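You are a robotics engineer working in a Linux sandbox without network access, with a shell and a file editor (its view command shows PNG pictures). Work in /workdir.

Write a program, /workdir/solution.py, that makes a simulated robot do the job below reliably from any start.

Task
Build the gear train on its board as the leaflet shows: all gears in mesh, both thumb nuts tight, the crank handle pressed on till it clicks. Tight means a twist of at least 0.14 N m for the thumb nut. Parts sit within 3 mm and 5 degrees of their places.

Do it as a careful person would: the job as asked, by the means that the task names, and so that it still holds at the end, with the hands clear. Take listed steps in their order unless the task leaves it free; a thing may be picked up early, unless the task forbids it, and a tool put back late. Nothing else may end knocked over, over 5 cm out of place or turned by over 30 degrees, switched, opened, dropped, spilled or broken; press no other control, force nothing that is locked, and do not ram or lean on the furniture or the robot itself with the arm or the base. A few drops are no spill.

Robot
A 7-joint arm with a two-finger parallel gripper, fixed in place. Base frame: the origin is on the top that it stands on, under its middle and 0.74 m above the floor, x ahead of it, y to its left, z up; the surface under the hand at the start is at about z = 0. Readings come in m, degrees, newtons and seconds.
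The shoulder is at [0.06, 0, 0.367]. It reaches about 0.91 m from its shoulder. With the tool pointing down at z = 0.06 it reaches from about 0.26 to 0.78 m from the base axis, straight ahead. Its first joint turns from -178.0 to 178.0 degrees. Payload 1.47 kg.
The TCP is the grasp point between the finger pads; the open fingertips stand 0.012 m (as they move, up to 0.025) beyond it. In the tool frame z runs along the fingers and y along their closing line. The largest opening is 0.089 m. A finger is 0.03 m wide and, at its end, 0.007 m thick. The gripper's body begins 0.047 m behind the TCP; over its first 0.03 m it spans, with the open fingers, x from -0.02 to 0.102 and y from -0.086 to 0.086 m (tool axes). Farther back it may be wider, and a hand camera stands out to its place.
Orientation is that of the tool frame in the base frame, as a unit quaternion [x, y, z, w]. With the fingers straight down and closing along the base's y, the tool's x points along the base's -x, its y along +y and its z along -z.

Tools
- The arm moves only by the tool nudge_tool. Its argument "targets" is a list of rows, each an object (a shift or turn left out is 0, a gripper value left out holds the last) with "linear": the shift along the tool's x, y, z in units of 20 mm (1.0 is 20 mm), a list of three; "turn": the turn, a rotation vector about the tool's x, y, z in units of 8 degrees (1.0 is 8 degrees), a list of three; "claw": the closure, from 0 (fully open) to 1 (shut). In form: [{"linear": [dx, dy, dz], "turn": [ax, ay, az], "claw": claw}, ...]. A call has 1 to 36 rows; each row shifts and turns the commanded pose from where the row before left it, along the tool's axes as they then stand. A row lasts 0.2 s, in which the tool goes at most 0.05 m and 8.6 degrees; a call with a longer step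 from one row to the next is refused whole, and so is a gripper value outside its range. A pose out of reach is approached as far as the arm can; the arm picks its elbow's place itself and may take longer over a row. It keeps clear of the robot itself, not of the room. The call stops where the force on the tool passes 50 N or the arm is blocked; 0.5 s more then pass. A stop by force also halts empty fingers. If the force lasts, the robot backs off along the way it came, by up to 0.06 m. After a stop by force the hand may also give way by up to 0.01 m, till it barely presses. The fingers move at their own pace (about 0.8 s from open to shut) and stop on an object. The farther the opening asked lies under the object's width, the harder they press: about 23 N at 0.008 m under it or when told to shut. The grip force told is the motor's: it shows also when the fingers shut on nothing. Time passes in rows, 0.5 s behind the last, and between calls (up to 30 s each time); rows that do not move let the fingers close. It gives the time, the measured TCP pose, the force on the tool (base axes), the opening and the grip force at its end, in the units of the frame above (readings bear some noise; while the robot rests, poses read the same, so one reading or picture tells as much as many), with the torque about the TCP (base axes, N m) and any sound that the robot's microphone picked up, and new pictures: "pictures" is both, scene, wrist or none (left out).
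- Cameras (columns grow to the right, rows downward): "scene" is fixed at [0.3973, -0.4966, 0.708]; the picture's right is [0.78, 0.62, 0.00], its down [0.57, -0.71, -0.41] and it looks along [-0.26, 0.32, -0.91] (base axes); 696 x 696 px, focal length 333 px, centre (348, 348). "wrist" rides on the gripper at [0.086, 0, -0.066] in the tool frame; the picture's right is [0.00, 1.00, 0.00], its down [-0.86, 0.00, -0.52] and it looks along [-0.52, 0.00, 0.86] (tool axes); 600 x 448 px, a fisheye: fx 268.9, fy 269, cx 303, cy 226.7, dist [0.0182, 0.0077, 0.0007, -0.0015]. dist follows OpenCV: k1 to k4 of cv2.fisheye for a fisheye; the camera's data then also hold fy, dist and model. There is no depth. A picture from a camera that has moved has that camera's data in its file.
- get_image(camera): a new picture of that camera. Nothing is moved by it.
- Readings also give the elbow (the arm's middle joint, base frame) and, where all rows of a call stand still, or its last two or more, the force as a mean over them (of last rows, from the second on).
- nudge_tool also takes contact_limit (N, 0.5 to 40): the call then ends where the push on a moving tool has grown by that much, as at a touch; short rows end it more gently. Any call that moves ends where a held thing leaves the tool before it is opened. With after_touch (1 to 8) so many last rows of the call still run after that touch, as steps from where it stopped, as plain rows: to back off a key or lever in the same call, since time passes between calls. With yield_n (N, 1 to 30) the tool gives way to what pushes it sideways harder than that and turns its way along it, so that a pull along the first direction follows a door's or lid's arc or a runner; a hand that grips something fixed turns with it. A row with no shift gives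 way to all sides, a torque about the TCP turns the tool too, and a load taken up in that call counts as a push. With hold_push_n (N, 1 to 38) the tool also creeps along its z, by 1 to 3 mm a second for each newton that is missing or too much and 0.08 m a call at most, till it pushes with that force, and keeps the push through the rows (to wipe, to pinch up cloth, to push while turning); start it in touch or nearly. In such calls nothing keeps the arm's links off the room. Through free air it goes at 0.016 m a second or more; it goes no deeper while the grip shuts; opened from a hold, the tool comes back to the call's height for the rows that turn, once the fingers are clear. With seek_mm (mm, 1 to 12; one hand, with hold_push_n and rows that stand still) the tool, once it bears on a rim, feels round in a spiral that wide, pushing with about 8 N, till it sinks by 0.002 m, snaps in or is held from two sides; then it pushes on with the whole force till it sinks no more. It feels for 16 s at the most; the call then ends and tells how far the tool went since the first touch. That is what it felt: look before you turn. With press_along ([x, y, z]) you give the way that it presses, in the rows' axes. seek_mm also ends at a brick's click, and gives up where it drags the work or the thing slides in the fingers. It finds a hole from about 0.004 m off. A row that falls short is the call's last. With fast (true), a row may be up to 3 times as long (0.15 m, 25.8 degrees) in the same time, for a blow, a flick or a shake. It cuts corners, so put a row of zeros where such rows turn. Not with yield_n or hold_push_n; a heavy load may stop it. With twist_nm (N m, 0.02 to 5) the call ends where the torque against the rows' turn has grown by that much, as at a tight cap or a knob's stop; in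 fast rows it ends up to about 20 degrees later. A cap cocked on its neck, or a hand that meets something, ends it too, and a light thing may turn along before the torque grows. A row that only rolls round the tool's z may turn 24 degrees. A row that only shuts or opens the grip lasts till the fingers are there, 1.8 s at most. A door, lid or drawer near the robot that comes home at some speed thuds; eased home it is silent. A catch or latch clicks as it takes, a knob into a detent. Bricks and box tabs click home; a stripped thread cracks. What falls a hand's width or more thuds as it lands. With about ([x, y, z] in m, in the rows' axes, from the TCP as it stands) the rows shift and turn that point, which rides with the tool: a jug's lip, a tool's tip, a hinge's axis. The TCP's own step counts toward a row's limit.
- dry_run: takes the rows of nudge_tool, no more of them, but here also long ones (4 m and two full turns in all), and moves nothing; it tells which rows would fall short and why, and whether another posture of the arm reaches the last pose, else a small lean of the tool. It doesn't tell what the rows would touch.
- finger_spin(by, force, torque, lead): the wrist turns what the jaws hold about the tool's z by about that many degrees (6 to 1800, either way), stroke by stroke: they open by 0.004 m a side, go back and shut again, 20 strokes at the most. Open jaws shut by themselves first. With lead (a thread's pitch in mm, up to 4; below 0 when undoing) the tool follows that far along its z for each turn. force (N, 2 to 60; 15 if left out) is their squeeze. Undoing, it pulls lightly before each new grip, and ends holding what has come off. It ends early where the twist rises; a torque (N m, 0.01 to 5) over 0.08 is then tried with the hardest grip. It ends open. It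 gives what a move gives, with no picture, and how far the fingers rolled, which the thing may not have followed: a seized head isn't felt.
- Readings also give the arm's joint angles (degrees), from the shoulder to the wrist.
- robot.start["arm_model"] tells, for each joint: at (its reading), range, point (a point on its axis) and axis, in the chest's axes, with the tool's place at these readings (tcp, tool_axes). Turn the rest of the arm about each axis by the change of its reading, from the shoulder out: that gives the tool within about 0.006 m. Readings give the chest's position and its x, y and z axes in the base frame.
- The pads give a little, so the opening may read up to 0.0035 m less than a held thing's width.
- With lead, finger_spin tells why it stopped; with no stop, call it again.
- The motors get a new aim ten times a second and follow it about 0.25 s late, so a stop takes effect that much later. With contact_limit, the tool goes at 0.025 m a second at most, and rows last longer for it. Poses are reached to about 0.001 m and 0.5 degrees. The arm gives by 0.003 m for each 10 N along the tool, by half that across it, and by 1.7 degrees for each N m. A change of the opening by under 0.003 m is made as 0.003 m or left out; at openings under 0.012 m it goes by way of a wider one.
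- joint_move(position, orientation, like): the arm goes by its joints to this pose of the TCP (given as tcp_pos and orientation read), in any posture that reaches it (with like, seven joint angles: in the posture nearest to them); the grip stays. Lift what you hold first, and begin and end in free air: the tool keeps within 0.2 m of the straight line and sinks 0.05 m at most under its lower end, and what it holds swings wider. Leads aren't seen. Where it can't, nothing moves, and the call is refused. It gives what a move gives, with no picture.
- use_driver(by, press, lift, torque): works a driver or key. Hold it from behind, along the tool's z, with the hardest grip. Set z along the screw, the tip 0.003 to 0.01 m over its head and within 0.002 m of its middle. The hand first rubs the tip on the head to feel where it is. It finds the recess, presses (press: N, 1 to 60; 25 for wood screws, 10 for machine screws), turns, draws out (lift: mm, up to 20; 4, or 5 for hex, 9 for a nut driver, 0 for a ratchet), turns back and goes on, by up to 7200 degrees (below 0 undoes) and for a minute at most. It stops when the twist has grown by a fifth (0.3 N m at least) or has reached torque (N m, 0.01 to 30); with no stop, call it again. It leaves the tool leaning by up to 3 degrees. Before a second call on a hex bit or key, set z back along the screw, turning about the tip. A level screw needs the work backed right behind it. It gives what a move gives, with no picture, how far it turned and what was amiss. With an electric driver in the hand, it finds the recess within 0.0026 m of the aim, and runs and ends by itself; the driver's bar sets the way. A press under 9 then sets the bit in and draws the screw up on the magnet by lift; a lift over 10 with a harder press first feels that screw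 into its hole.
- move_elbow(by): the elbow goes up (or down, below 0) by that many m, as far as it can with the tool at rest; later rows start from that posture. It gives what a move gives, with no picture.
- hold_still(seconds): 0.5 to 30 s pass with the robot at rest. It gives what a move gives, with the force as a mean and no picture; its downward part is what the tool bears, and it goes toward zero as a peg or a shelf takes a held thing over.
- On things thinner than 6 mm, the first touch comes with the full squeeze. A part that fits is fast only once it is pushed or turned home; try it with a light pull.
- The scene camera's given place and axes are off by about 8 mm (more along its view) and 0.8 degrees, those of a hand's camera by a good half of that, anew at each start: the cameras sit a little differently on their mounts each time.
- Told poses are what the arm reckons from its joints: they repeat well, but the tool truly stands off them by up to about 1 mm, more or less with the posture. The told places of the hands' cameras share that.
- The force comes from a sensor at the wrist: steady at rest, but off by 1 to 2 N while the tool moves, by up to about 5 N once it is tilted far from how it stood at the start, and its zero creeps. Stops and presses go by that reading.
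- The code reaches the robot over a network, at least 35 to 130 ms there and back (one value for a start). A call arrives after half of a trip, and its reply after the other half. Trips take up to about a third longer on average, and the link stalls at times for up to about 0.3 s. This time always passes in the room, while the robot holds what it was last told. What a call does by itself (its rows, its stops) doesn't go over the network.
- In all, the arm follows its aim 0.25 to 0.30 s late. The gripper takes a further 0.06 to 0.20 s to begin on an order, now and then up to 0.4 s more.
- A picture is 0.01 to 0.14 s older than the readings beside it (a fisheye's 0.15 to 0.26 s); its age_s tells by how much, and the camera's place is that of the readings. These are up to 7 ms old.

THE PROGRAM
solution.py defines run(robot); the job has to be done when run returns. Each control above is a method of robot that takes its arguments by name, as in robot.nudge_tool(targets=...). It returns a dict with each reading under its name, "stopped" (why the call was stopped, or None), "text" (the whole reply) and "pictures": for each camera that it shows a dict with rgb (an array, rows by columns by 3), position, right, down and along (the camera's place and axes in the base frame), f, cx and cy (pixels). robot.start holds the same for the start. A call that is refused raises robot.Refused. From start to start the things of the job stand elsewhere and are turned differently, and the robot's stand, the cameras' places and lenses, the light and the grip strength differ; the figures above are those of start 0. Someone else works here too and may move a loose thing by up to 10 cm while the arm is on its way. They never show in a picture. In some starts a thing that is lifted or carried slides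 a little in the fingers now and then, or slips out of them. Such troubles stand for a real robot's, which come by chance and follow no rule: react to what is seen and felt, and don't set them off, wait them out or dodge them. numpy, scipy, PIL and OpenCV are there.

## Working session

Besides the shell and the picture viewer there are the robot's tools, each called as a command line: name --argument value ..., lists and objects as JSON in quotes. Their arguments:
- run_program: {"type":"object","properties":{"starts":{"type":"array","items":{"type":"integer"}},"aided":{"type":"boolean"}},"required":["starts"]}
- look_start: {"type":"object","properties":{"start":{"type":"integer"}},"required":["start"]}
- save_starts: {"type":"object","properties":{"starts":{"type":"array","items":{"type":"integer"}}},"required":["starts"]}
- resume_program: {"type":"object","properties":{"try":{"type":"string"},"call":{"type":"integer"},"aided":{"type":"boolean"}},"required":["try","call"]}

Start 0 reads:
time_s: 0.0
tcp_pos: [0.1136, -0.3846, 0.3312]
orientation: [0.0, 1.0, 0.0, 0.0]
wrist_force: [0.0, 0.0, 0.0]
wrist_torque: [0.0, 0.0, 0.0]
grip_width: 0.0888
finger_force: 0.0
joint angles: [-87.2, -15.6, 4.7, 132.4, 1.4, 63.2, 96.7]
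elbow: [0.0631, 0.029, 0.663]
chest position: [0.0, -0.0001, 0.3669]
chest axes: [[1.0, 0.0, 0.0], [0.0, 1.0, 0.0], [0.0, 0.0, 1.0]]
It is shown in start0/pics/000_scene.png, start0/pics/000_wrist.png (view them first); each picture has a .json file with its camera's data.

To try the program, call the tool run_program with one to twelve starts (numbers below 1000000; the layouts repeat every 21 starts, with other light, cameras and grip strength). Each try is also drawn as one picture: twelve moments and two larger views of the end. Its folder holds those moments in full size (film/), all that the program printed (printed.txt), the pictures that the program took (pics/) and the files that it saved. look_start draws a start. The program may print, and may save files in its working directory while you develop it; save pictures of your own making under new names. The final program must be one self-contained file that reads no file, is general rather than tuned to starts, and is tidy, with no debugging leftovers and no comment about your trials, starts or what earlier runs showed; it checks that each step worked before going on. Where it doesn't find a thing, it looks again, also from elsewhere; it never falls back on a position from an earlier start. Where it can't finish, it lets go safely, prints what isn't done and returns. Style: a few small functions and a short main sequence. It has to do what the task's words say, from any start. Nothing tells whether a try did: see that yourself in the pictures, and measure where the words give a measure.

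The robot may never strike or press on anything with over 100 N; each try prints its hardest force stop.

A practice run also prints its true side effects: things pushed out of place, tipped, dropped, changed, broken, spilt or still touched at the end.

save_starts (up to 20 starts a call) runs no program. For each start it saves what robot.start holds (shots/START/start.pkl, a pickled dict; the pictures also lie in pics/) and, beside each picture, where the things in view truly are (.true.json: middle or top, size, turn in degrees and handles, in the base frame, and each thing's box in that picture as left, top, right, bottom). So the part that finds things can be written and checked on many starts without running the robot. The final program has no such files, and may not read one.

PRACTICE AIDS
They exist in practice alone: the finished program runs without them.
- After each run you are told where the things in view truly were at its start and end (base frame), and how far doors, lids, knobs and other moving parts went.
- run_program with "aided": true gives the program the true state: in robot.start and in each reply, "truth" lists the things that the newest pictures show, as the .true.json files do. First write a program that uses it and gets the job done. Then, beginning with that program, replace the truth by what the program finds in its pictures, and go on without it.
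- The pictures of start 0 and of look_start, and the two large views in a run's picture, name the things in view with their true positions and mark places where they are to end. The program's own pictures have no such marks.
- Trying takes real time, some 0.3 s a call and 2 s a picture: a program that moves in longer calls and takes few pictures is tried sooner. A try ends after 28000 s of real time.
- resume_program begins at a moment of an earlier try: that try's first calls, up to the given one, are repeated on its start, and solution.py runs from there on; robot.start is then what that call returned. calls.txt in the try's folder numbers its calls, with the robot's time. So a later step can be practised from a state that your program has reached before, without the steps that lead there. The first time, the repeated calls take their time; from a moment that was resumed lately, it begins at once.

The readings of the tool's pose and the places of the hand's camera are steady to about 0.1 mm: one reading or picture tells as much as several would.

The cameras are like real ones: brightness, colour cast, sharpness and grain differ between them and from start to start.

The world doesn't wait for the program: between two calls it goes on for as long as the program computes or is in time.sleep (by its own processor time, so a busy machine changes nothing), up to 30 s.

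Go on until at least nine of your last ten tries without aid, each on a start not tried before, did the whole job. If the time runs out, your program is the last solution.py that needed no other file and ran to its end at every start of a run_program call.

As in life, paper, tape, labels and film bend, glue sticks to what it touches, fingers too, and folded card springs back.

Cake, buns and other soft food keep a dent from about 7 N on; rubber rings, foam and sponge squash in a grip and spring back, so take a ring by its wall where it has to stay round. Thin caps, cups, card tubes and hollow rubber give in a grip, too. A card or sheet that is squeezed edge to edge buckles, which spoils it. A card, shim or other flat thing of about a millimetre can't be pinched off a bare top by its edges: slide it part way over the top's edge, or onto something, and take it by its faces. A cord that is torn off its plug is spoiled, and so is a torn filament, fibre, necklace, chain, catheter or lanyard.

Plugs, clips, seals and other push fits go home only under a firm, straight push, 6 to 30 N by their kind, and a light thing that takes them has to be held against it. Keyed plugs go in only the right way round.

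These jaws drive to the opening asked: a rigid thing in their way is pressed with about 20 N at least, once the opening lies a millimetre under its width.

```bash
cd /workdir; ls -laR . | head -50; cat start0/pics/*.json; nproc; free -g; python3 -V; pip list 2>/dev/null
```

```text
.:
total 16
drwxr-xr-x  4 agent agent 4096 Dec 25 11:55 .
drwxr-xr-x 22 root  root  4096 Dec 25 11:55 ..
drwxr-xr-x  2 agent agent 4096 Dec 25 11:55 pics
drwxr-xr-x  3 agent agent 4096 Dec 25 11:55 start0

./pics:
total 8
drwxr-xr-x 2 agent agent 4096 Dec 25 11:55 .
drwxr-xr-x 4 agent agent 4096 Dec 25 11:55 ..

./start0:
total 12
drwxr-xr-x 3 agent agent 4096 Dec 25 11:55 .
drwxr-xr-x 4 agent agent 4096 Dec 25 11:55 ..
drwxr-xr-x 2 agent agent 4096 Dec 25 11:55 pics

./start0/pics:
total 1140
drwxr-xr-x 2 agent agent   4096 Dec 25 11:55 .
drwxr-xr-x 3 agent agent   4096 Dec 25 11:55 ..
-rw-r--r-- 1 agent agent    194 Jan  1  1970 000_scene.json
-rw-r--r-- 1 agent agent 752984 Jan  1  1970 000_scene.png
-rw-r--r-- 1 agent agent    272 Jan  1  1970 000_wrist.json
-rw-r--r-- 1 agent agent 394060 Jan  1  1970 000_wrist.png
{"position": [0.3973, -0.4966, 0.708], "right": [0.781, 0.6245, 0.0], "down": [0.57, -0.7128, -0.4085], "along": [-0.2551, 0.3191, -0.9127], "f": 332.7, "cx": 348.0, "cy": 348.0, "age_s": 0.039}{"position": [0.0263, -0.3846, 0.3964], "right": [-0.0015, 1.0, 0.0007], "down": [0.8563, 0.0009, 0.5166], "along": [0.5166, 0.0015, -0.8563], "f": 268.9, "cx": 303.0, "cy": 226.7, "fy": 269.0, "dist": [0.0182, 0.0077, 0.0007, -0.0015], "model": "fisheye", "age_s": 0.196}2
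               total        used        free      shared  buff/cache   available
Mem:               3           0           3           0           0           3
Swap:              0           0           0
Python 3.13.15
```

View /workdir/start0/pics/000_scene.png

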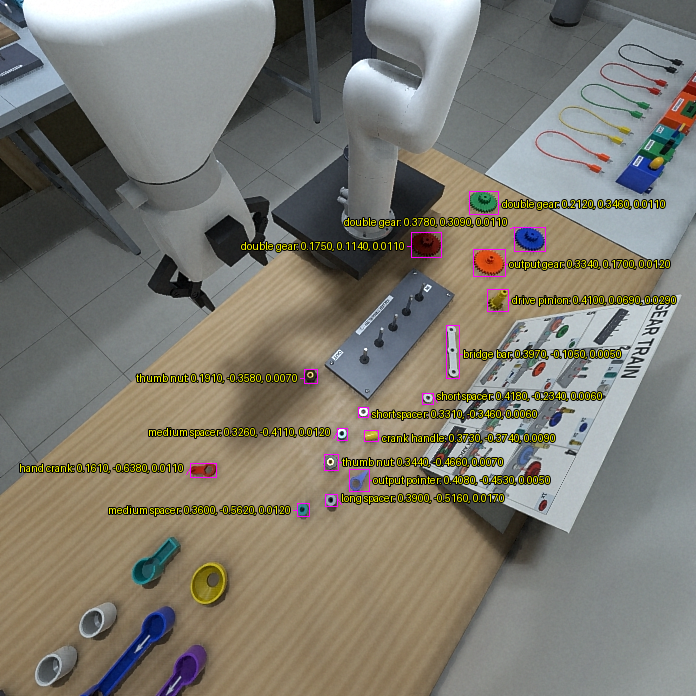

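View /workdir/start0/pics/000_wrist.png

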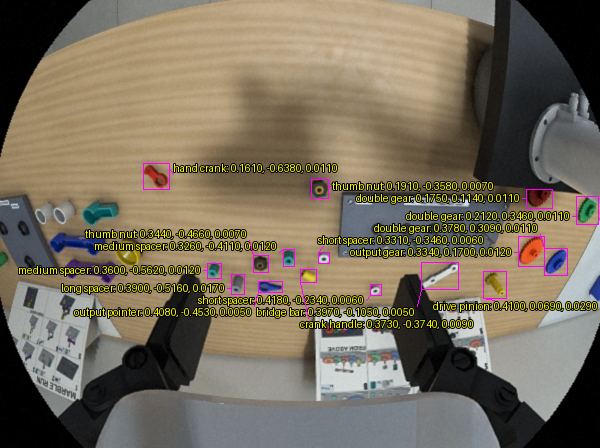

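save_starts --starts '[0,1,2,3,4,5,6,7,8,9,10,11,12,13,14,15,16,17,18,19]'

```text
shots/0: start.pkl, pics/000_scene.true.json, pics/000_wrist.true.json
shots/1: start.pkl, pics/000_scene.true.json, pics/000_wrist.true.json
shots/2: start.pkl, pics/000_scene.true.json, pics/000_wrist.true.json
shots/3: start.pkl, pics/000_scene.true.json, pics/000_wrist.true.json
shots/4: start.pkl, pics/000_scene.true.json, pics/000_wrist.true.json
shots/5: start.pkl, pics/000_scene.true.json, pics/000_wrist.true.json
shots/6: start.pkl, pics/000_scene.true.json, pics/000_wrist.true.json
shots/7: start.pkl, pics/000_scene.true.json, pics/000_wrist.true.json
shots/8: start.pkl, pics/000_scene.true.json, pics/000_wrist.true.json
shots/9: start.pkl, pics/000_scene.true.json, pics/000_wrist.true.json
shots/10: start.pkl, pics/000_scene.true.json, pics/000_wrist.true.json
shots/11: start.pkl, pics/000_scene.true.json, pics/000_wrist.true.json
shots/12: start.pkl, pics/000_scene.true.json, pics/000_wrist.true.json
shots/13: start.pkl, pics/000_scene.true.json, pics/000_wrist.true.json
shots/14: start.pkl, pics/000_scene.true.json, pics/000_wrist.true.json
shots/15: start.pkl, pics/000_scene.true.json, pics/000_wrist.true.json
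shots/16: start.pkl, pics/000_scene.true.json, pics/000_wrist.true.json
shots/17: start.pkl, pics/000_scene.true.json, pics/000_wrist.true.json
shots/18: start.pkl, pics/000_scene.true.json, pics/000_wrist.true.json
shots/19: start.pkl, pics/000_scene.true.json, pics/000_wrist.true.json
```

look_start --start 1

```text
time_s: 0.0
tcp_pos: [0.4725, -0.019, 0.3158]
orientation: [0.001, 1.0, 0.0, 0.0]
wrist_force: [0.0, 0.0, 0.0]
wrist_torque: [0.0, 0.0, 0.0]
grip_width: 0.0888
finger_force: 0.1
joint angles: [-95.2, 47.6, 109.5, 126.2, -45.4, 78.5, -146.1]
elbow: [0.0909, -0.2079, 0.577]
chest position: [-0.0, 0.0001, 0.3669]
chest axes: [[1.0, 0.0, 0.0], [0.0, 1.0, 0.0], [0.0, 0.0, 1.0]]
pictures: runs/002_start1/pics/000_scene.png, runs/002_start1/pics/000_wrist.png
```

```bash
cd /workdir; ls -R shots/0 runs; python3 -c "
import pickle,json,numpy as np
s=pickle.load(open('shots/0/start.pkl','rb'))
for k,v in s.items():
    if k=='pictures':
        for c,p in v.items(): print(c,{a:(b.shape if hasattr(b,'shape') and b.size>10 else b) for a,b in p.items()})
    else: print(k,repr(v))
"; cat shots/0/pics/000_scene.true.json
```

```text
runs:
002_start1

runs/002_start1:
pics

runs/002_start1/pics:
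000_scene.json
000_scene.png
000_wrist.json
000_wrist.png

shots/0:
pics
start.pkl

shots/0/pics:
000_scene.json
000_scene.png
000_scene.true.json
000_wrist.json
000_wrist.png
000_wrist.true.json
stopped None
text 'time_s: 0.0\ntcp_pos: [0.1136, -0.3846, 0.3312]\norientation: [0.0, 1.0, 0.0, 0.0]\nwrist_force: [0.0, 0.0, 0.0]\nwrist_torque: [0.0, 0.0, 0.0]\ngrip_width: 0.0888\nfinger_force: 0.0\njoint angles: [-87.2, -15.6, 4.7, 132.4, 1.4, 63.2, 96.7]\nelbow: [0.0631, 0.029, 0.663]\nchest position: [0.0, -0.0001, 0.3669]\nchest axes: [[1.0, 0.0, 0.0], [0.0, 1.0, 0.0], [0.0, 0.0, 1.0]]'
time_s 0.0
tcp_pos [0.1136, -0.3846, 0.3312]
orientation [0.0, 1.0, 0.0, 0.0]
wrist_force [0.0, 0.0, 0.0]
wrist_torque [0.0, 0.0, 0.0]
grip_width 0.0888
finger_force 0.0
joint angles [-87.2, -15.6, 4.7, 132.4, 1.4, 63.2, 96.7]
elbow [0.0631, 0.029, 0.663]
chest position [0.0, -0.0001, 0.3669]
chest axes [[1.0, 0.0, 0.0], [0.0, 1.0, 0.0], [0.0, 0.0, 1.0]]
scene {'position': array([ 0.3973, -0.4966,  0.708 ]), 'right': array([0.781 , 0.6245, 0.    ]), 'down': array([ 0.57  , -0.7128, -0.4085]), 'along': array([-0.2551,  0.3191, -0.9127]), 'f': 332.7, 'cx': 348.0, 'cy': 348.0, 'age_s': 0.039, 'rgb': (696, 696, 3)}
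wrist {'position': array([ 0.0263, -0.3846,  0.3964]), 'right': array([-1.5e-03,  1.0e+00,  7.0e-04]), 'down': array([0.8563, 0.0009, 0.5166]), 'along': array([ 0.5166,  0.0015, -0.8563]), 'f': 268.9, 'cx': 303.0, 'cy': 226.7, 'fy': 269.0, 'dist': array([ 0.0182,  0.0077,  0.0007, -0.0015]), 'model': 'fisheye', 'age_s': 0.196, 'rgb': (448, 600, 3)}
arm_model {'at': [-87.16, -15.64, 4.69, 132.38, 1.43, 63.23, 96.67], 'range': [[-175.0, 175.0], [-116.0, 118.0], [-175.0, 175.0], [-3.0, 181.0], [-175.0, 175.0], [-95.0, 178.0], [-175.0, 175.0]], 'point': [[0.06, 0.0, 0.0], [0.06, 0.0, 0.0], [0.0561, 0.0789, 0.2822], [0.0629, 0.0288, 0.2963], [0.1046, -0.3093, 0.2111], [0.1046, -0.3093, 0.2111], [0.1135, -0.3848, 0.1141]], 'axis': [[0.0, 0.0, 1.0], [0.9988, 0.0495, 0.0], [-0.0133, 0.2692, 0.963], [0.9915, 0.128, -0.022], [0.1044, -0.8865, -0.4507], [0.9931, 0.1169, 0.0002], [0.0001, 0.0003, -1.0]], 'slides': [False, False, False, False, False, False, False], 'tcp': [0.1135, -0.3847, -0.0357], 'tool_axes': [[-1.0, -0.0008, -0.0001], [-0.0008, 1.0, 0.0003], [0.0001, 0.0003, -1.0]]}
{"time_s": 0.0, "things": [{"name": "drive pinion", "centre": [0.41, 0.069, 0.029], "size": [0.034, 0.034, 0.058], "yaw": -125.0, "tilt": 0, "foot_top_z": [0.0, 0.058], "box": [487, 289, 508, 311]}, {"name": "double gear", "centre": [0.378, 0.309, 0.011], "size": [0.08, 0.079, 0.022], "yaw": -39.0, "tilt": 0, "foot_top_z": [0.0, 0.022], "box": [514, 227, 545, 251]}, {"name": "double gear", "centre": [0.175, 0.114, 0.011], "size": [0.08, 0.079, 0.022], "yaw": -62.0, "tilt": 0, "foot_top_z": [0.0, 0.022], "box": [411, 232, 441, 257]}, {"name": "double gear", "centre": [0.212, 0.346, 0.011], "size": [0.08, 0.079, 0.022], "yaw": -172.0, "tilt": 0, "foot_top_z": [0.0, 0.022], "box": [469, 191, 498, 214]},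 {"name": "output gear", "centre": [0.334, 0.17, 0.012], "size": [0.08, 0.079, 0.024], "yaw": 109.0, "tilt": 0, "foot_top_z": [0.0, 0.024], "box": [473, 249, 505, 276]}, {"name": "short spacer", "centre": [0.331, -0.346, 0.006], "size": [0.02, 0.02, 0.012], "yaw": -13.0, "tilt": 0, "foot_top_z": [0.0, 0.012], "box": [358, 407, 368, 417]}, {"name": "short spacer", "centre": [0.418, -0.234, 0.006], "size": [0.02, 0.02, 0.012], "yaw": 90.0, "tilt": 0, "foot_top_z": [0.0, 0.012], "box": [422, 393, 433, 404]}, {"name": "medium spacer", "centre": [0.326, -0.411, 0.012], "size": [0.02, 0.02, 0.023], "yaw": -156.0, "tilt": 0, "foot_top_z": [0.0, 0.023], "box": [337, 428, 347, 440]}, {"name": "medium spacer", "centre": [0.36, -0.562, 0.012], "size": [0.02, 0.02, 0.023], "yaw": 124.0, "tilt": 0, "foot_top_z": [0.0, 0.023], "box": [297, 503, 309, 516]}, {"name": "long spacer", "centre": [0.39, -0.516, 0.017], "size": [0.02, 0.02, 0.035], "yaw": -134.0, "tilt": 0, "foot_top_z": [0.0, 0.035], "box": [325, 494, 337, 506]}, {"name": "bridge bar", "centre": [0.397, -0.105, 0.005], "size": [0.127, 0.022, 0.01], "yaw": -54.0, "tilt": 0, "foot_top_z": [0.0, 0.01], "box": [446, 325, 459, 378]}, {"name": "hand crank", "centre": [0.161, -0.638, 0.011], "size": [0.048, 0.025, 0.022], "yaw": -139.0, "tilt": 0, "foot_top_z": [0.0, 0.022], "box": [190, 463, 216, 477]}, {"name": "output pointer", "centre": [0.408, -0.453, 0.005], "size": [0.048, 0.025, 0.01], "yaw": 87.0, "tilt": 0, "foot_top_z": [0.0, 0.01], "box": [349, 469, 369, 491]}, {"name": "thumb nut", "centre": [0.191, -0.358, 0.007], "size": [0.029, 0.026, 0.014], "yaw": -17.0, "tilt": 0, "foot_top_z": [0.0, 0.014], "box": [304, 369, 317, 383]}, {"name": "thumb nut", "centre": [0.344, -0.466, 0.007], "size": [0.029, 0.026, 0.014], "yaw":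 66.0, "tilt": 0, "foot_top_z": [0.0, 0.014], "box": [324, 454, 338, 470]}, {"name": "crank handle", "centre": [0.373, -0.374, 0.009], "size": [0.017, 0.017, 0.026], "yaw": -126.0, "tilt": 90, "foot_top_z": [0.0, 0.017], "box": [364, 430, 378, 441]}]}
```

View /workdir/runs/002_start1/pics/000_scene.png

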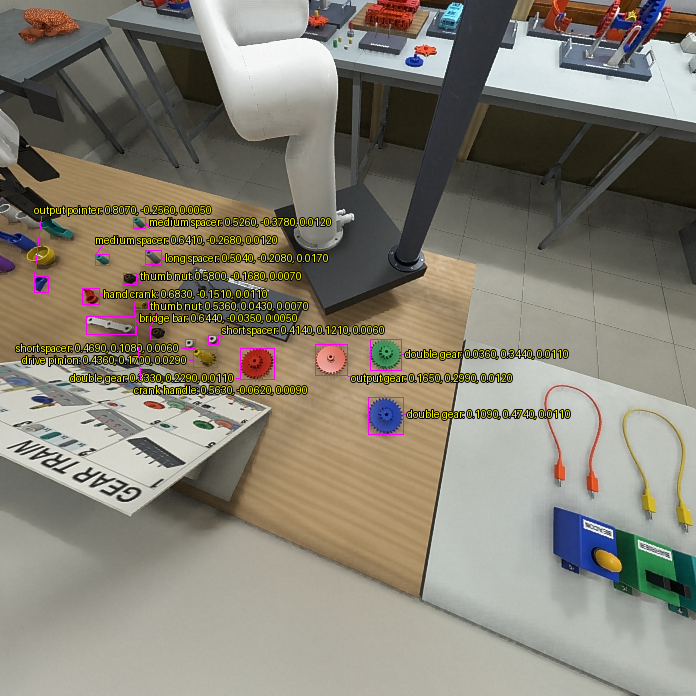

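View /workdir/runs/002_start1/pics/000_wrist.png

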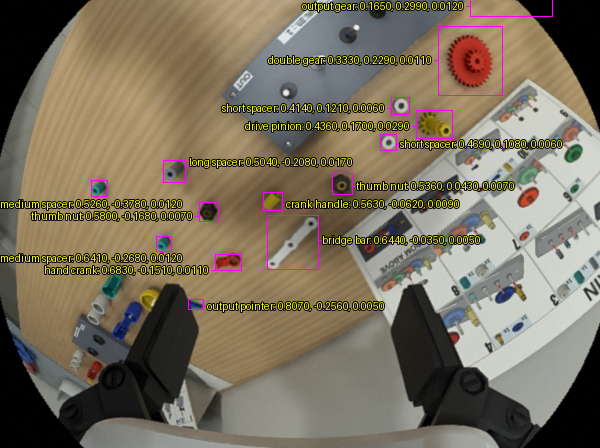

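```bash
cd /workdir; mkdir -p v; python3 -c "
import pickle,json,numpy as np
from PIL import Image,ImageDraw
for b in range(0,20,6):
    im=Image.new('RGB',(696*3,696*2))
    for i in range(b,min(20,b+6)):
        s=pickle.load(open(f'shots/{i}/start.pkl','rb'))
        p=Image.fromarray(s['pictures']['scene']['rgb']); ImageDraw.Draw(p).text((5,5),str(i),fill='red')
        im.paste(p,((i-b)%3*696,(i-b)//3*696))
    im.save(f'v/sheet{b}.png')
for i in range(20):
    s=pickle.load(open(f'shots/{i}/start.pkl','rb'))
    p=s['pictures']['scene'];w=s['pictures']['wrist']
    print(i,s['tcp_pos'],s['orientation'],s['joint angles'],p['position'],p['along'],p['f'],p['rgb'].shape,w['f'],w['cx'],w['cy'],w['dist'],w['position']-s['tcp_pos'],w['along'])
"
```

```text
0 [0.1136, -0.3846, 0.3312] [0.0, 1.0, 0.0, 0.0] [-87.2, -15.6, 4.7, 132.4, 1.4, 63.2, 96.7] [ 0.3973 -0.4966  0.708 ] [-0.2551  0.3191 -0.9127] 332.7 (696, 696, 3) 268.9 303.0 226.7 [ 0.0182  0.0077  0.0007 -0.0015] [-0.0873  0.      0.0652] [ 0.5166  0.0015 -0.8563]
1 [0.4725, -0.019, 0.3158] [0.001, 1.0, 0.0, 0.0] [-95.2, 47.6, 109.5, 126.2, -45.4, 78.5, -146.1] [0.2183 0.4964 0.5478] [-0.1613 -0.3398 -0.9266] 233.2 (696, 696, 3) 268.9 303.0 226.7 [ 0.0182  0.0077  0.0007 -0.0015] [-0.0868 -0.0005  0.0653] [ 0.5172 -0.0011 -0.8559]
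2 [0.131, -0.3763, 0.2995] [0.0, 1.0, 0.0, 0.0] [-84.4, -14.8, 4.8, 137.0, 1.5, 57.7, 99.5] [ 0.3986 -0.6453  0.5483] [-0.1324  0.453  -0.8816] 235.4 (696, 696, 3) 268.9 303.0 226.7 [ 0.0182  0.0077  0.0007 -0.0015] [-0.0864  0.0003  0.0655] [ 5.17e-01  4.00e-04 -8.56e-01]
3 [0.4525, -0.1009, 0.3541] [-0.004, 1.0, -0.002, 0.001] [-101.5, -50.4, 65.0, 123.0, 44.4, 85.5, 127.8] [ 0.3981 -0.6452  0.7084] [-0.1737  0.4533 -0.8743] 286.4 (696, 696, 3) 268.9 303.0 226.7 [ 0.0182  0.0077  0.0007 -0.0015] [-0.0872 -0.0003  0.0651] [ 0.517   0.0022 -0.856 ]
4 [0.3928, -0.3496, 0.2967] [0.0, 1.0, 0.001, -0.001] [-43.1, 4.2, -3.3, 117.0, 0.3, 58.8, 133.4] [ 0.0526 -0.6457  0.7083] [ 0.2458  0.4068 -0.8798] 277.8 (696, 696, 3) 268.9 303.0 226.7 [ 0.0182  0.0077  0.0007 -0.0015] [-0.0866  0.0007  0.0655] [ 0.517   0.0014 -0.856 ]
5 [0.3451, -0.2567, 0.288] [0.0, 1.0, 0.0, 0.0] [-48.2, -13.9, 5.9, 138.2, 1.7, 55.6, 136.6] [0.2219 0.4927 0.5502] [ 0.1768 -0.6934 -0.6985] 268.8 (696, 696, 3) 268.9 303.0 226.7 [ 0.0182  0.0077  0.0007 -0.0015] [-0.0865  0.0003  0.0654] [ 5.186e-01  5.000e-04 -8.551e-01]
6 [0.3089, -0.2207, 0.3532] [0.0, 1.0, 0.0, -0.001] [-49.9, -28.1, 7.2, 138.9, 3.6, 69.2, 135.1] [0.3994 0.4932 0.7096] [-0.0538 -0.6453 -0.762 ] 330.8 (696, 696, 3) 268.9 303.0 226.7 [ 0.0182  0.0077  0.0007 -0.0015] [-0.0866  0.0004  0.0659] [ 5.166e-01  8.000e-04 -8.562e-01]
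7 [0.4658, 0.2597, 0.312] [0.0, 1.0, -0.001, 0.0] [20.4, 3.3, 12.5, 115.7, -0.9, 61.1, -146.6] [0.2189 0.6454 0.7082] [-0.1046 -0.4317 -0.8959] 305.5 (696, 696, 3) 268.9 303.0 226.7 [ 0.0182  0.0077  0.0007 -0.0015] [-0.0863  0.0004  0.0656] [ 0.5161 -0.001  -0.8565]
8 [0.4622, -0.2277, 0.3727] [-0.002, 1.0, -0.001, 0.0] [-32.7, -2.9, 3.1, 112.7, 0.1, 70.2, 150.2] [0.2189 0.6427 0.7101] [-0.1091 -0.6952 -0.7105] 287.5 (696, 696, 3) 268.9 303.0 226.7 [ 0.0182  0.0077  0.0007 -0.0015] [-0.0866  0.0002  0.0656] [ 5.175e-01 -1.000e-04 -8.556e-01]
9 [0.4582, -0.0648, 0.295] [-0.001, 1.0, 0.0, -0.001] [-97.5, -53.2, 71.3, 129.4, 50.5, 79.6, 130.5] [ 0.2224 -0.496   0.7082] [ 0.2278  0.3886 -0.8928] 308.6 (696, 696, 3) 268.9 303.0 226.7 [ 0.0182  0.0077  0.0007 -0.0015] [-0.0865 -0.0001  0.0661] [ 0.5167  0.0021 -0.8562]
10 [0.2753, -0.3648, 0.3707] [0.0, 1.0, 0.0, 0.0] [-63.6, -10.3, 3.8, 120.7, 0.7, 69.5, 119.9] [0.3954 0.4938 0.7105] [-0.4393 -0.593  -0.6748] 334.4 (696, 696, 3) 268.9 303.0 226.7 [ 0.0182  0.0077  0.0007 -0.0015] [-0.0859 -0.0003  0.0656] [ 5.17e-01 -4.00e-04 -8.56e-01]
11 [0.4372, -0.1404, 0.3206] [-0.001, 1.0, -0.001, -0.001] [-58.0, -15.1, 35.0, 130.9, 9.7, 62.0, 151.5] [ 0.3966 -0.6459  0.7084] [-0.3183  0.3857 -0.866 ] 292.6 (696, 696, 3) 268.9 303.0 226.7 [ 0.0182  0.0077  0.0007 -0.0015] [-0.0865 -0.0006  0.0658] [ 0.5167  0.0022 -0.8562]
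12 [0.2595, -0.2666, 0.3795] [-0.001, 1.0, 0.0, 0.0] [-59.4, -28.6, 5.1, 135.0, 2.5, 73.5, 124.3] [ 0.3968 -0.6457  0.7086] [-0.31    0.4048 -0.8602] 311.3 (696, 696, 3) 268.9 303.0 226.7 [ 0.0182  0.0077  0.0007 -0.0015] [-0.0868 -0.0004  0.0661] [ 0.517   0.0013 -0.856 ]
13 [0.3911, 0.0226, 0.3615] [0.0, 1.0, 0.0, 0.0] [70.3, -49.6, -49.1, 135.3, -35.4, 83.7, -142.0] [ 0.3987 -0.496   0.708 ] [-0.1285  0.3802 -0.9159] 233.2 (696, 696, 3) 268.9 303.0 226.7 [ 0.0182  0.0077  0.0007 -0.0015] [-0.0871  0.0002  0.0654] [ 5.176e-01 -6.000e-04 -8.556e-01]
14 [0.4613, 0.0323, 0.3148] [0.0, 1.0, 0.0, 0.0] [85.4, -41.1, -67.9, 129.0, -39.3, 73.6, -143.3] [ 0.2204 -0.6453  0.5481] [ 0.0368  0.4454 -0.8946] 233.2 (696, 696, 3) 268.9 303.0 226.7 [ 0.0182  0.0077  0.0007 -0.0015] [-8.67e-02  1.00e-04  6.57e-02] [ 0.5176  0.0015 -0.8557]
15 [0.2995, -0.408, 0.346] [-0.001, 1.0, 0.0, 0.0] [-60.0, -0.1, 0.4, 113.9, 0.0, 66.2, 120.4] [ 0.0539 -0.6426  0.5512] [ 0.3728  0.7031 -0.6056] 333.8 (696, 696, 3) 268.9 303.0 226.7 [ 0.0182  0.0077  0.0007 -0.0015] [-0.0865  0.0008  0.0654] [ 0.5175  0.002  -0.8557]
16 [0.4199, -0.1947, 0.3638] [0.0, 1.0, 0.0, 0.0] [-58.1, -14.5, 26.9, 124.3, 7.0, 68.8, 145.6] [ 0.2223 -0.4971  0.5477] [ 0.2217  0.2756 -0.9354] 233.2 (696, 696, 3) 268.9 303.0 226.7 [ 0.0182  0.0077  0.0007 -0.0015] [-0.0867 -0.0006  0.0653] [ 5.187e-01  4.000e-04 -8.550e-01]
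17 [0.0767, -0.4959, 0.3761] [0.0, 1.0, 0.0, 0.0] [-87.4, 3.6, -0.7, 104.6, 0.0, 71.8, 91.9] [ 0.2198 -0.6451  0.7083] [-0.0209  0.4667 -0.8841] 314.5 (696, 696, 3) 268.9 303.0 226.7 [ 0.0182  0.0077  0.0007 -0.0015] [-8.66e-02  1.00e-04  6.57e-02] [ 5.173e-01  3.000e-04 -8.559e-01]
18 [0.4413, 0.1385, 0.2946] [0.0, 1.0, 0.0, -0.001] [94.1, -28.7, -67.3, 131.7, -29.7, 63.6, -136.2] [0.0533 0.4949 0.549 ] [ 0.3219 -0.4879 -0.8114] 245.6 (696, 696, 3) 268.9 303.0 226.7 [ 0.0182  0.0077  0.0007 -0.0015] [-0.0859  0.0003  0.0661] [ 0.5167 -0.     -0.8562]
19 [0.0813, -0.496, 0.3023] [-0.001, 1.0, 0.0, 0.0] [-83.9, 6.4, -3.8, 113.4, 0.5, 60.2, 92.0] [ 0.3968 -0.4992  0.7076] [-0.3067  0.0843 -0.9481] 266.4 (696, 696, 3) 268.9 303.0 226.7 [ 0.0182  0.0077  0.0007 -0.0015] [-0.0867  0.0002  0.0658] [ 0.5163  0.0016 -0.8564]
```

View /workdir/v/sheet0.png

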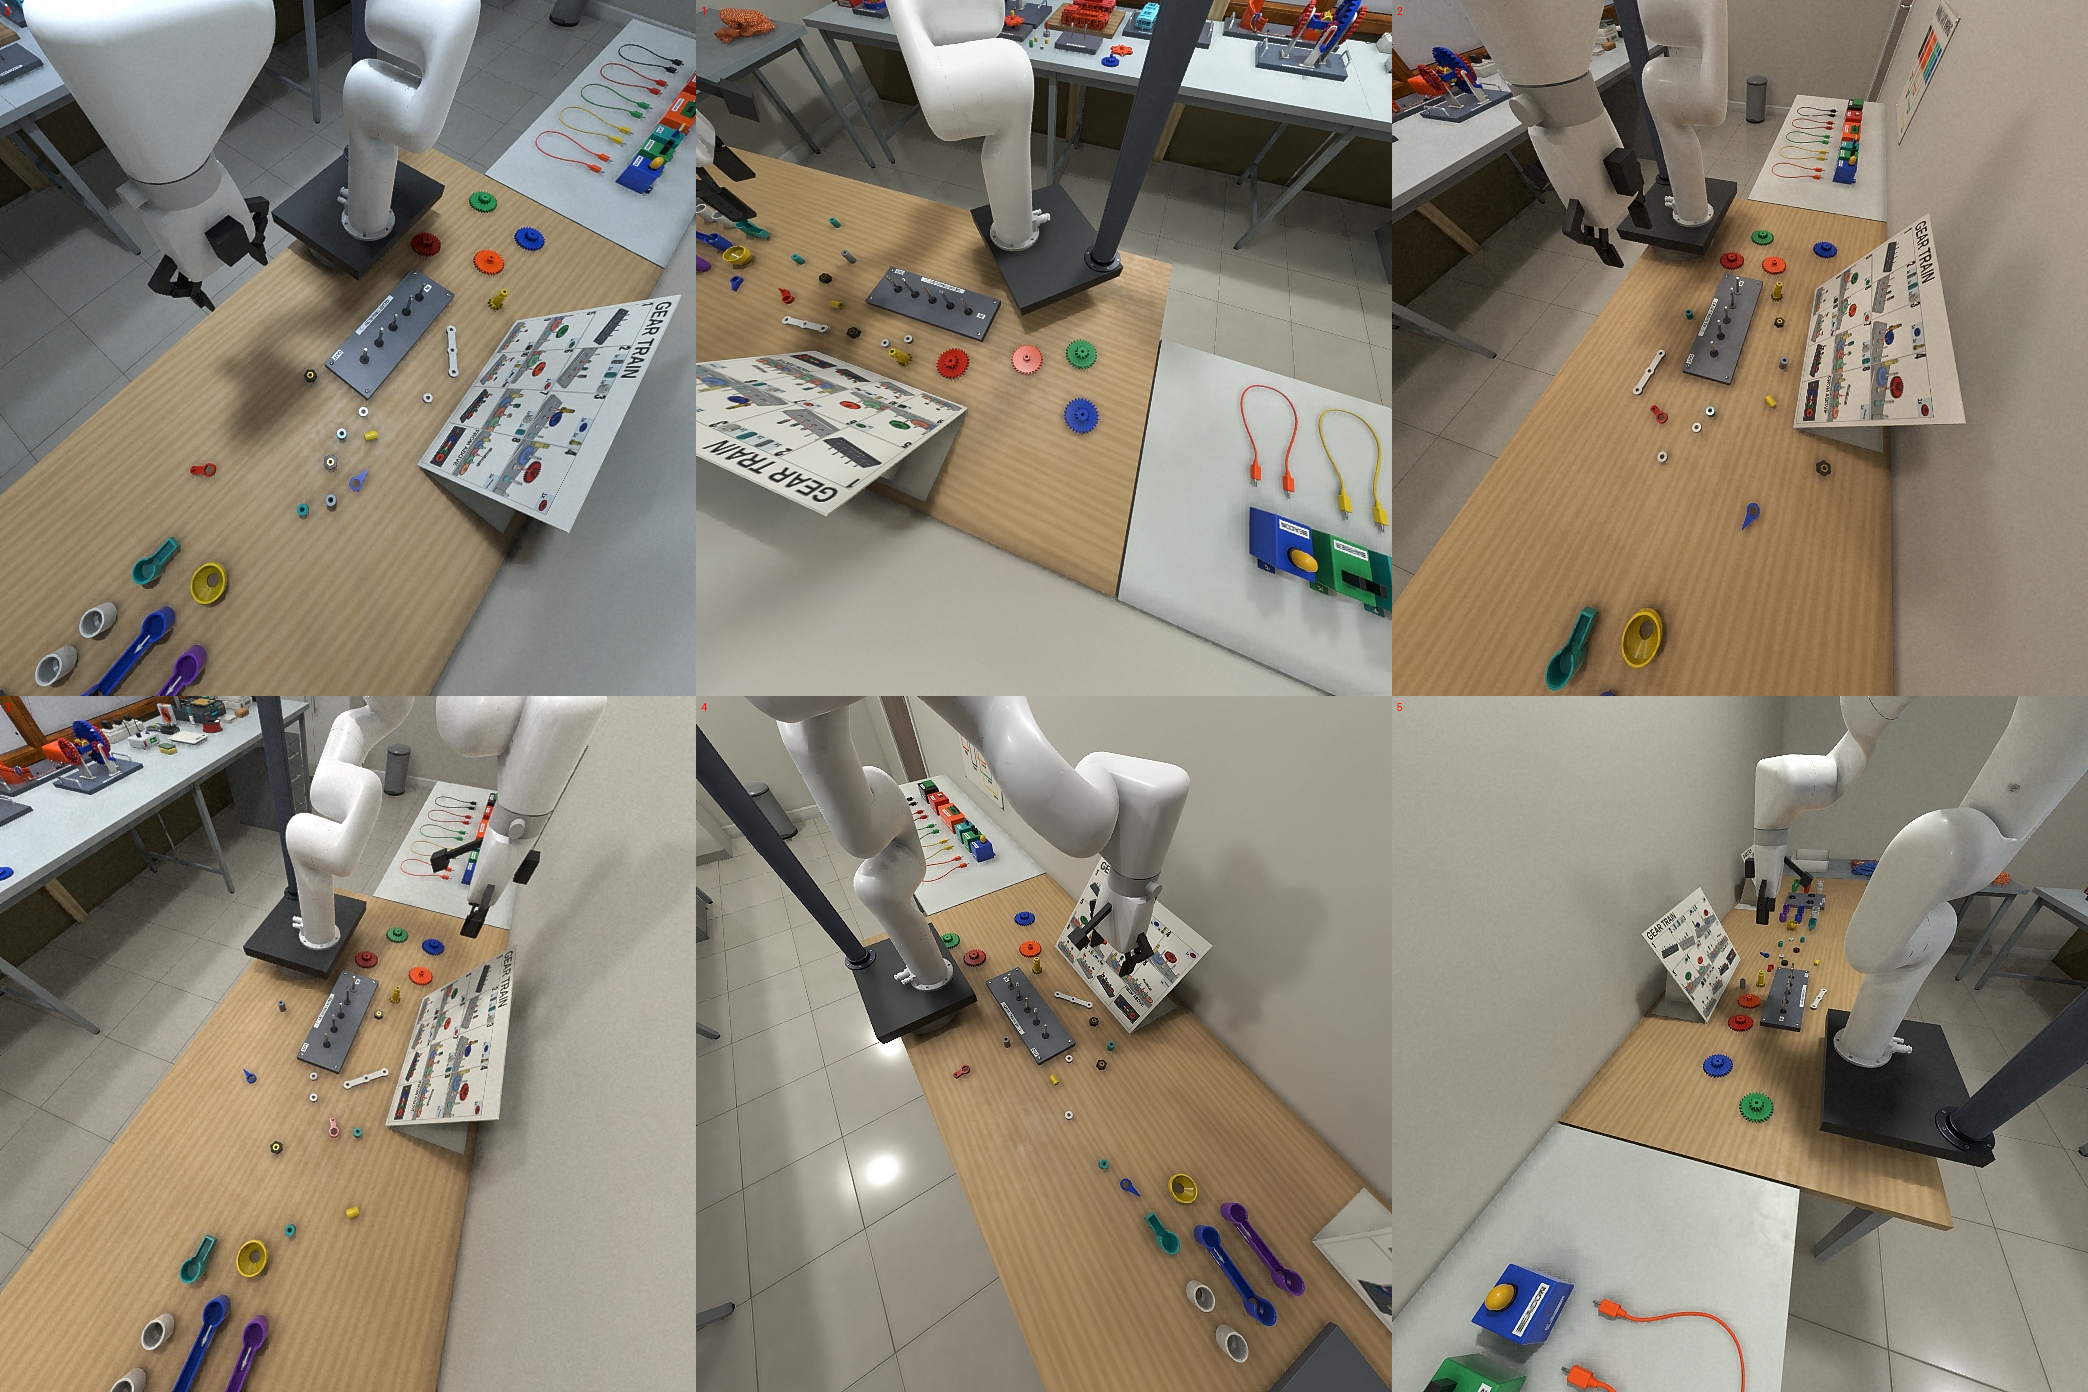

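View /workdir/v/sheet6.png

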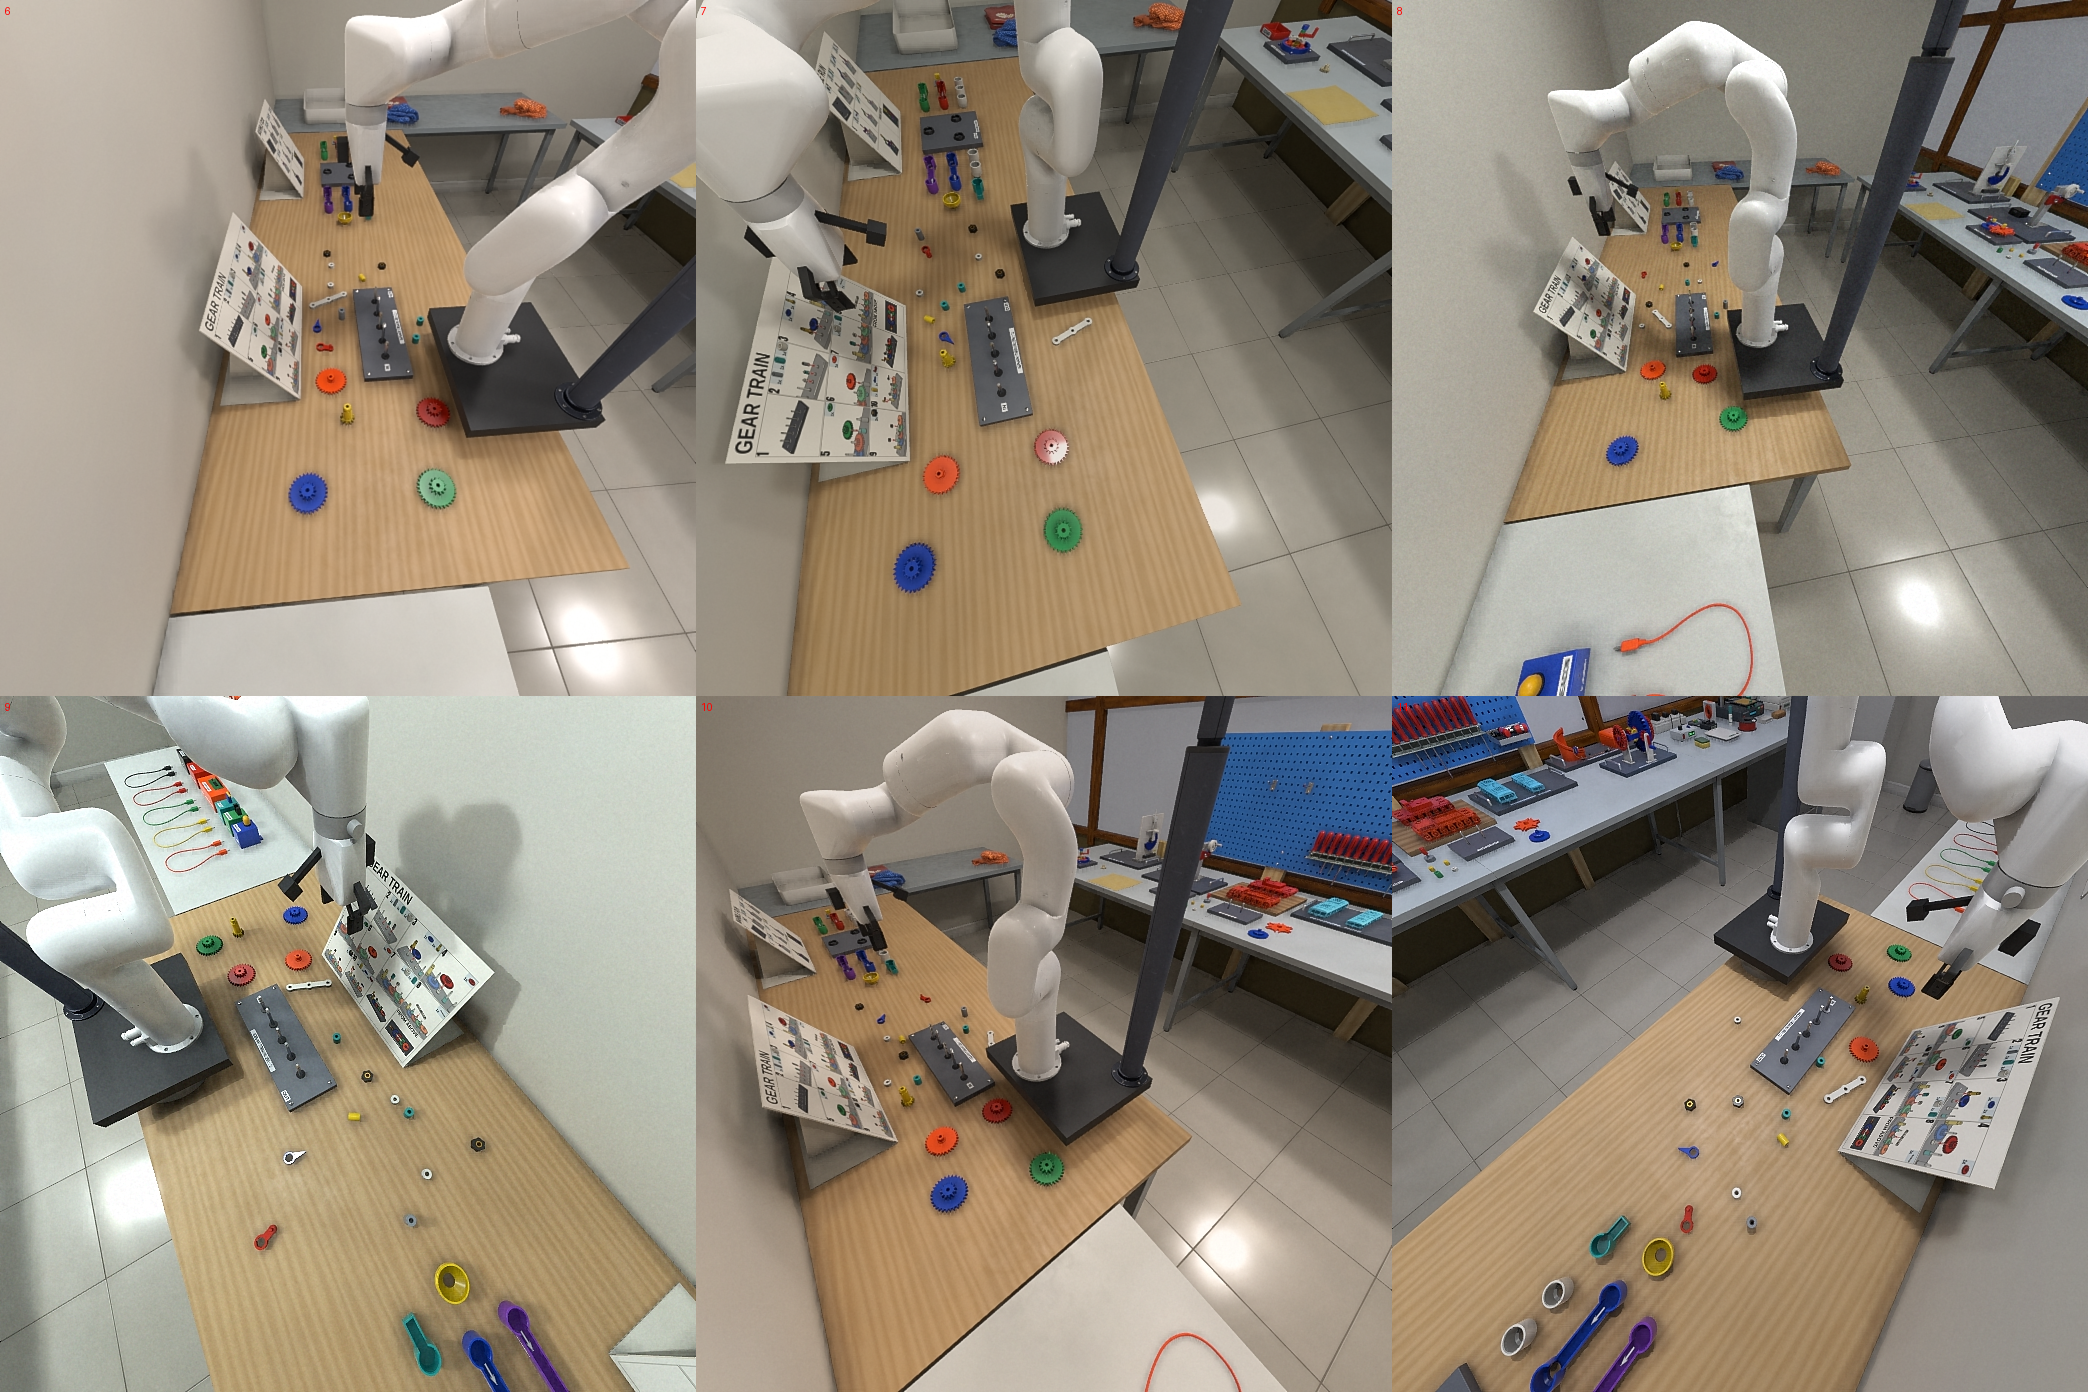

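View /workdir/v/sheet12.png

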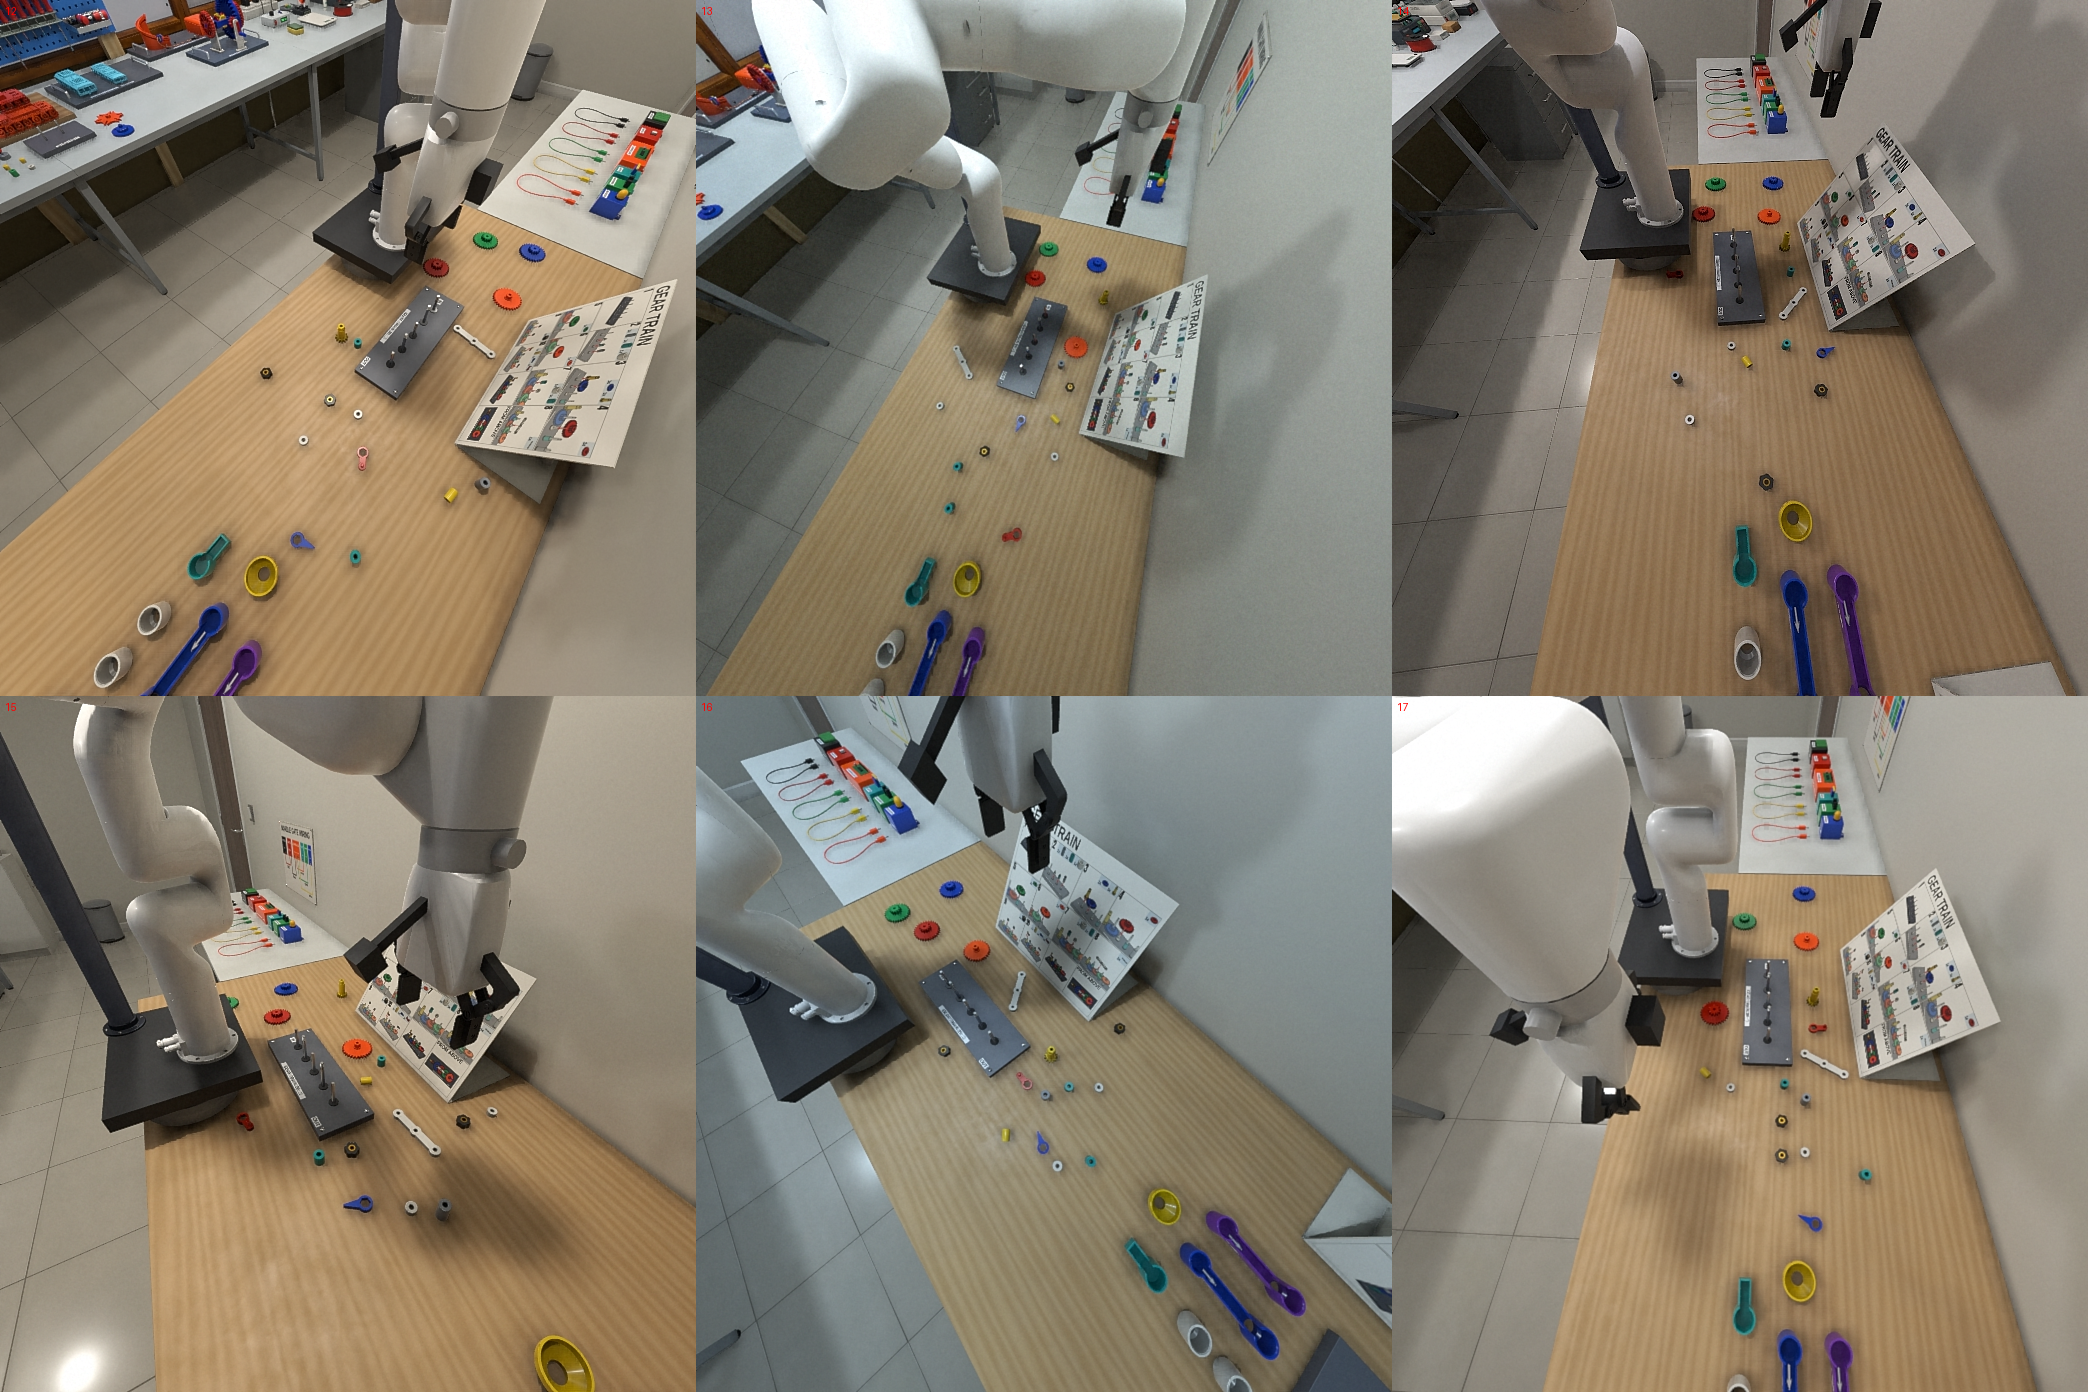

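save_starts --starts '[20,21,22,42]'

```text
shots/20: start.pkl, pics/000_scene.true.json, pics/000_wrist.true.json
shots/21: start.pkl, pics/000_scene.true.json, pics/000_wrist.true.json
shots/22: start.pkl, pics/000_scene.true.json, pics/000_wrist.true.json
shots/42: start.pkl, pics/000_scene.true.json, pics/000_wrist.true.json
```

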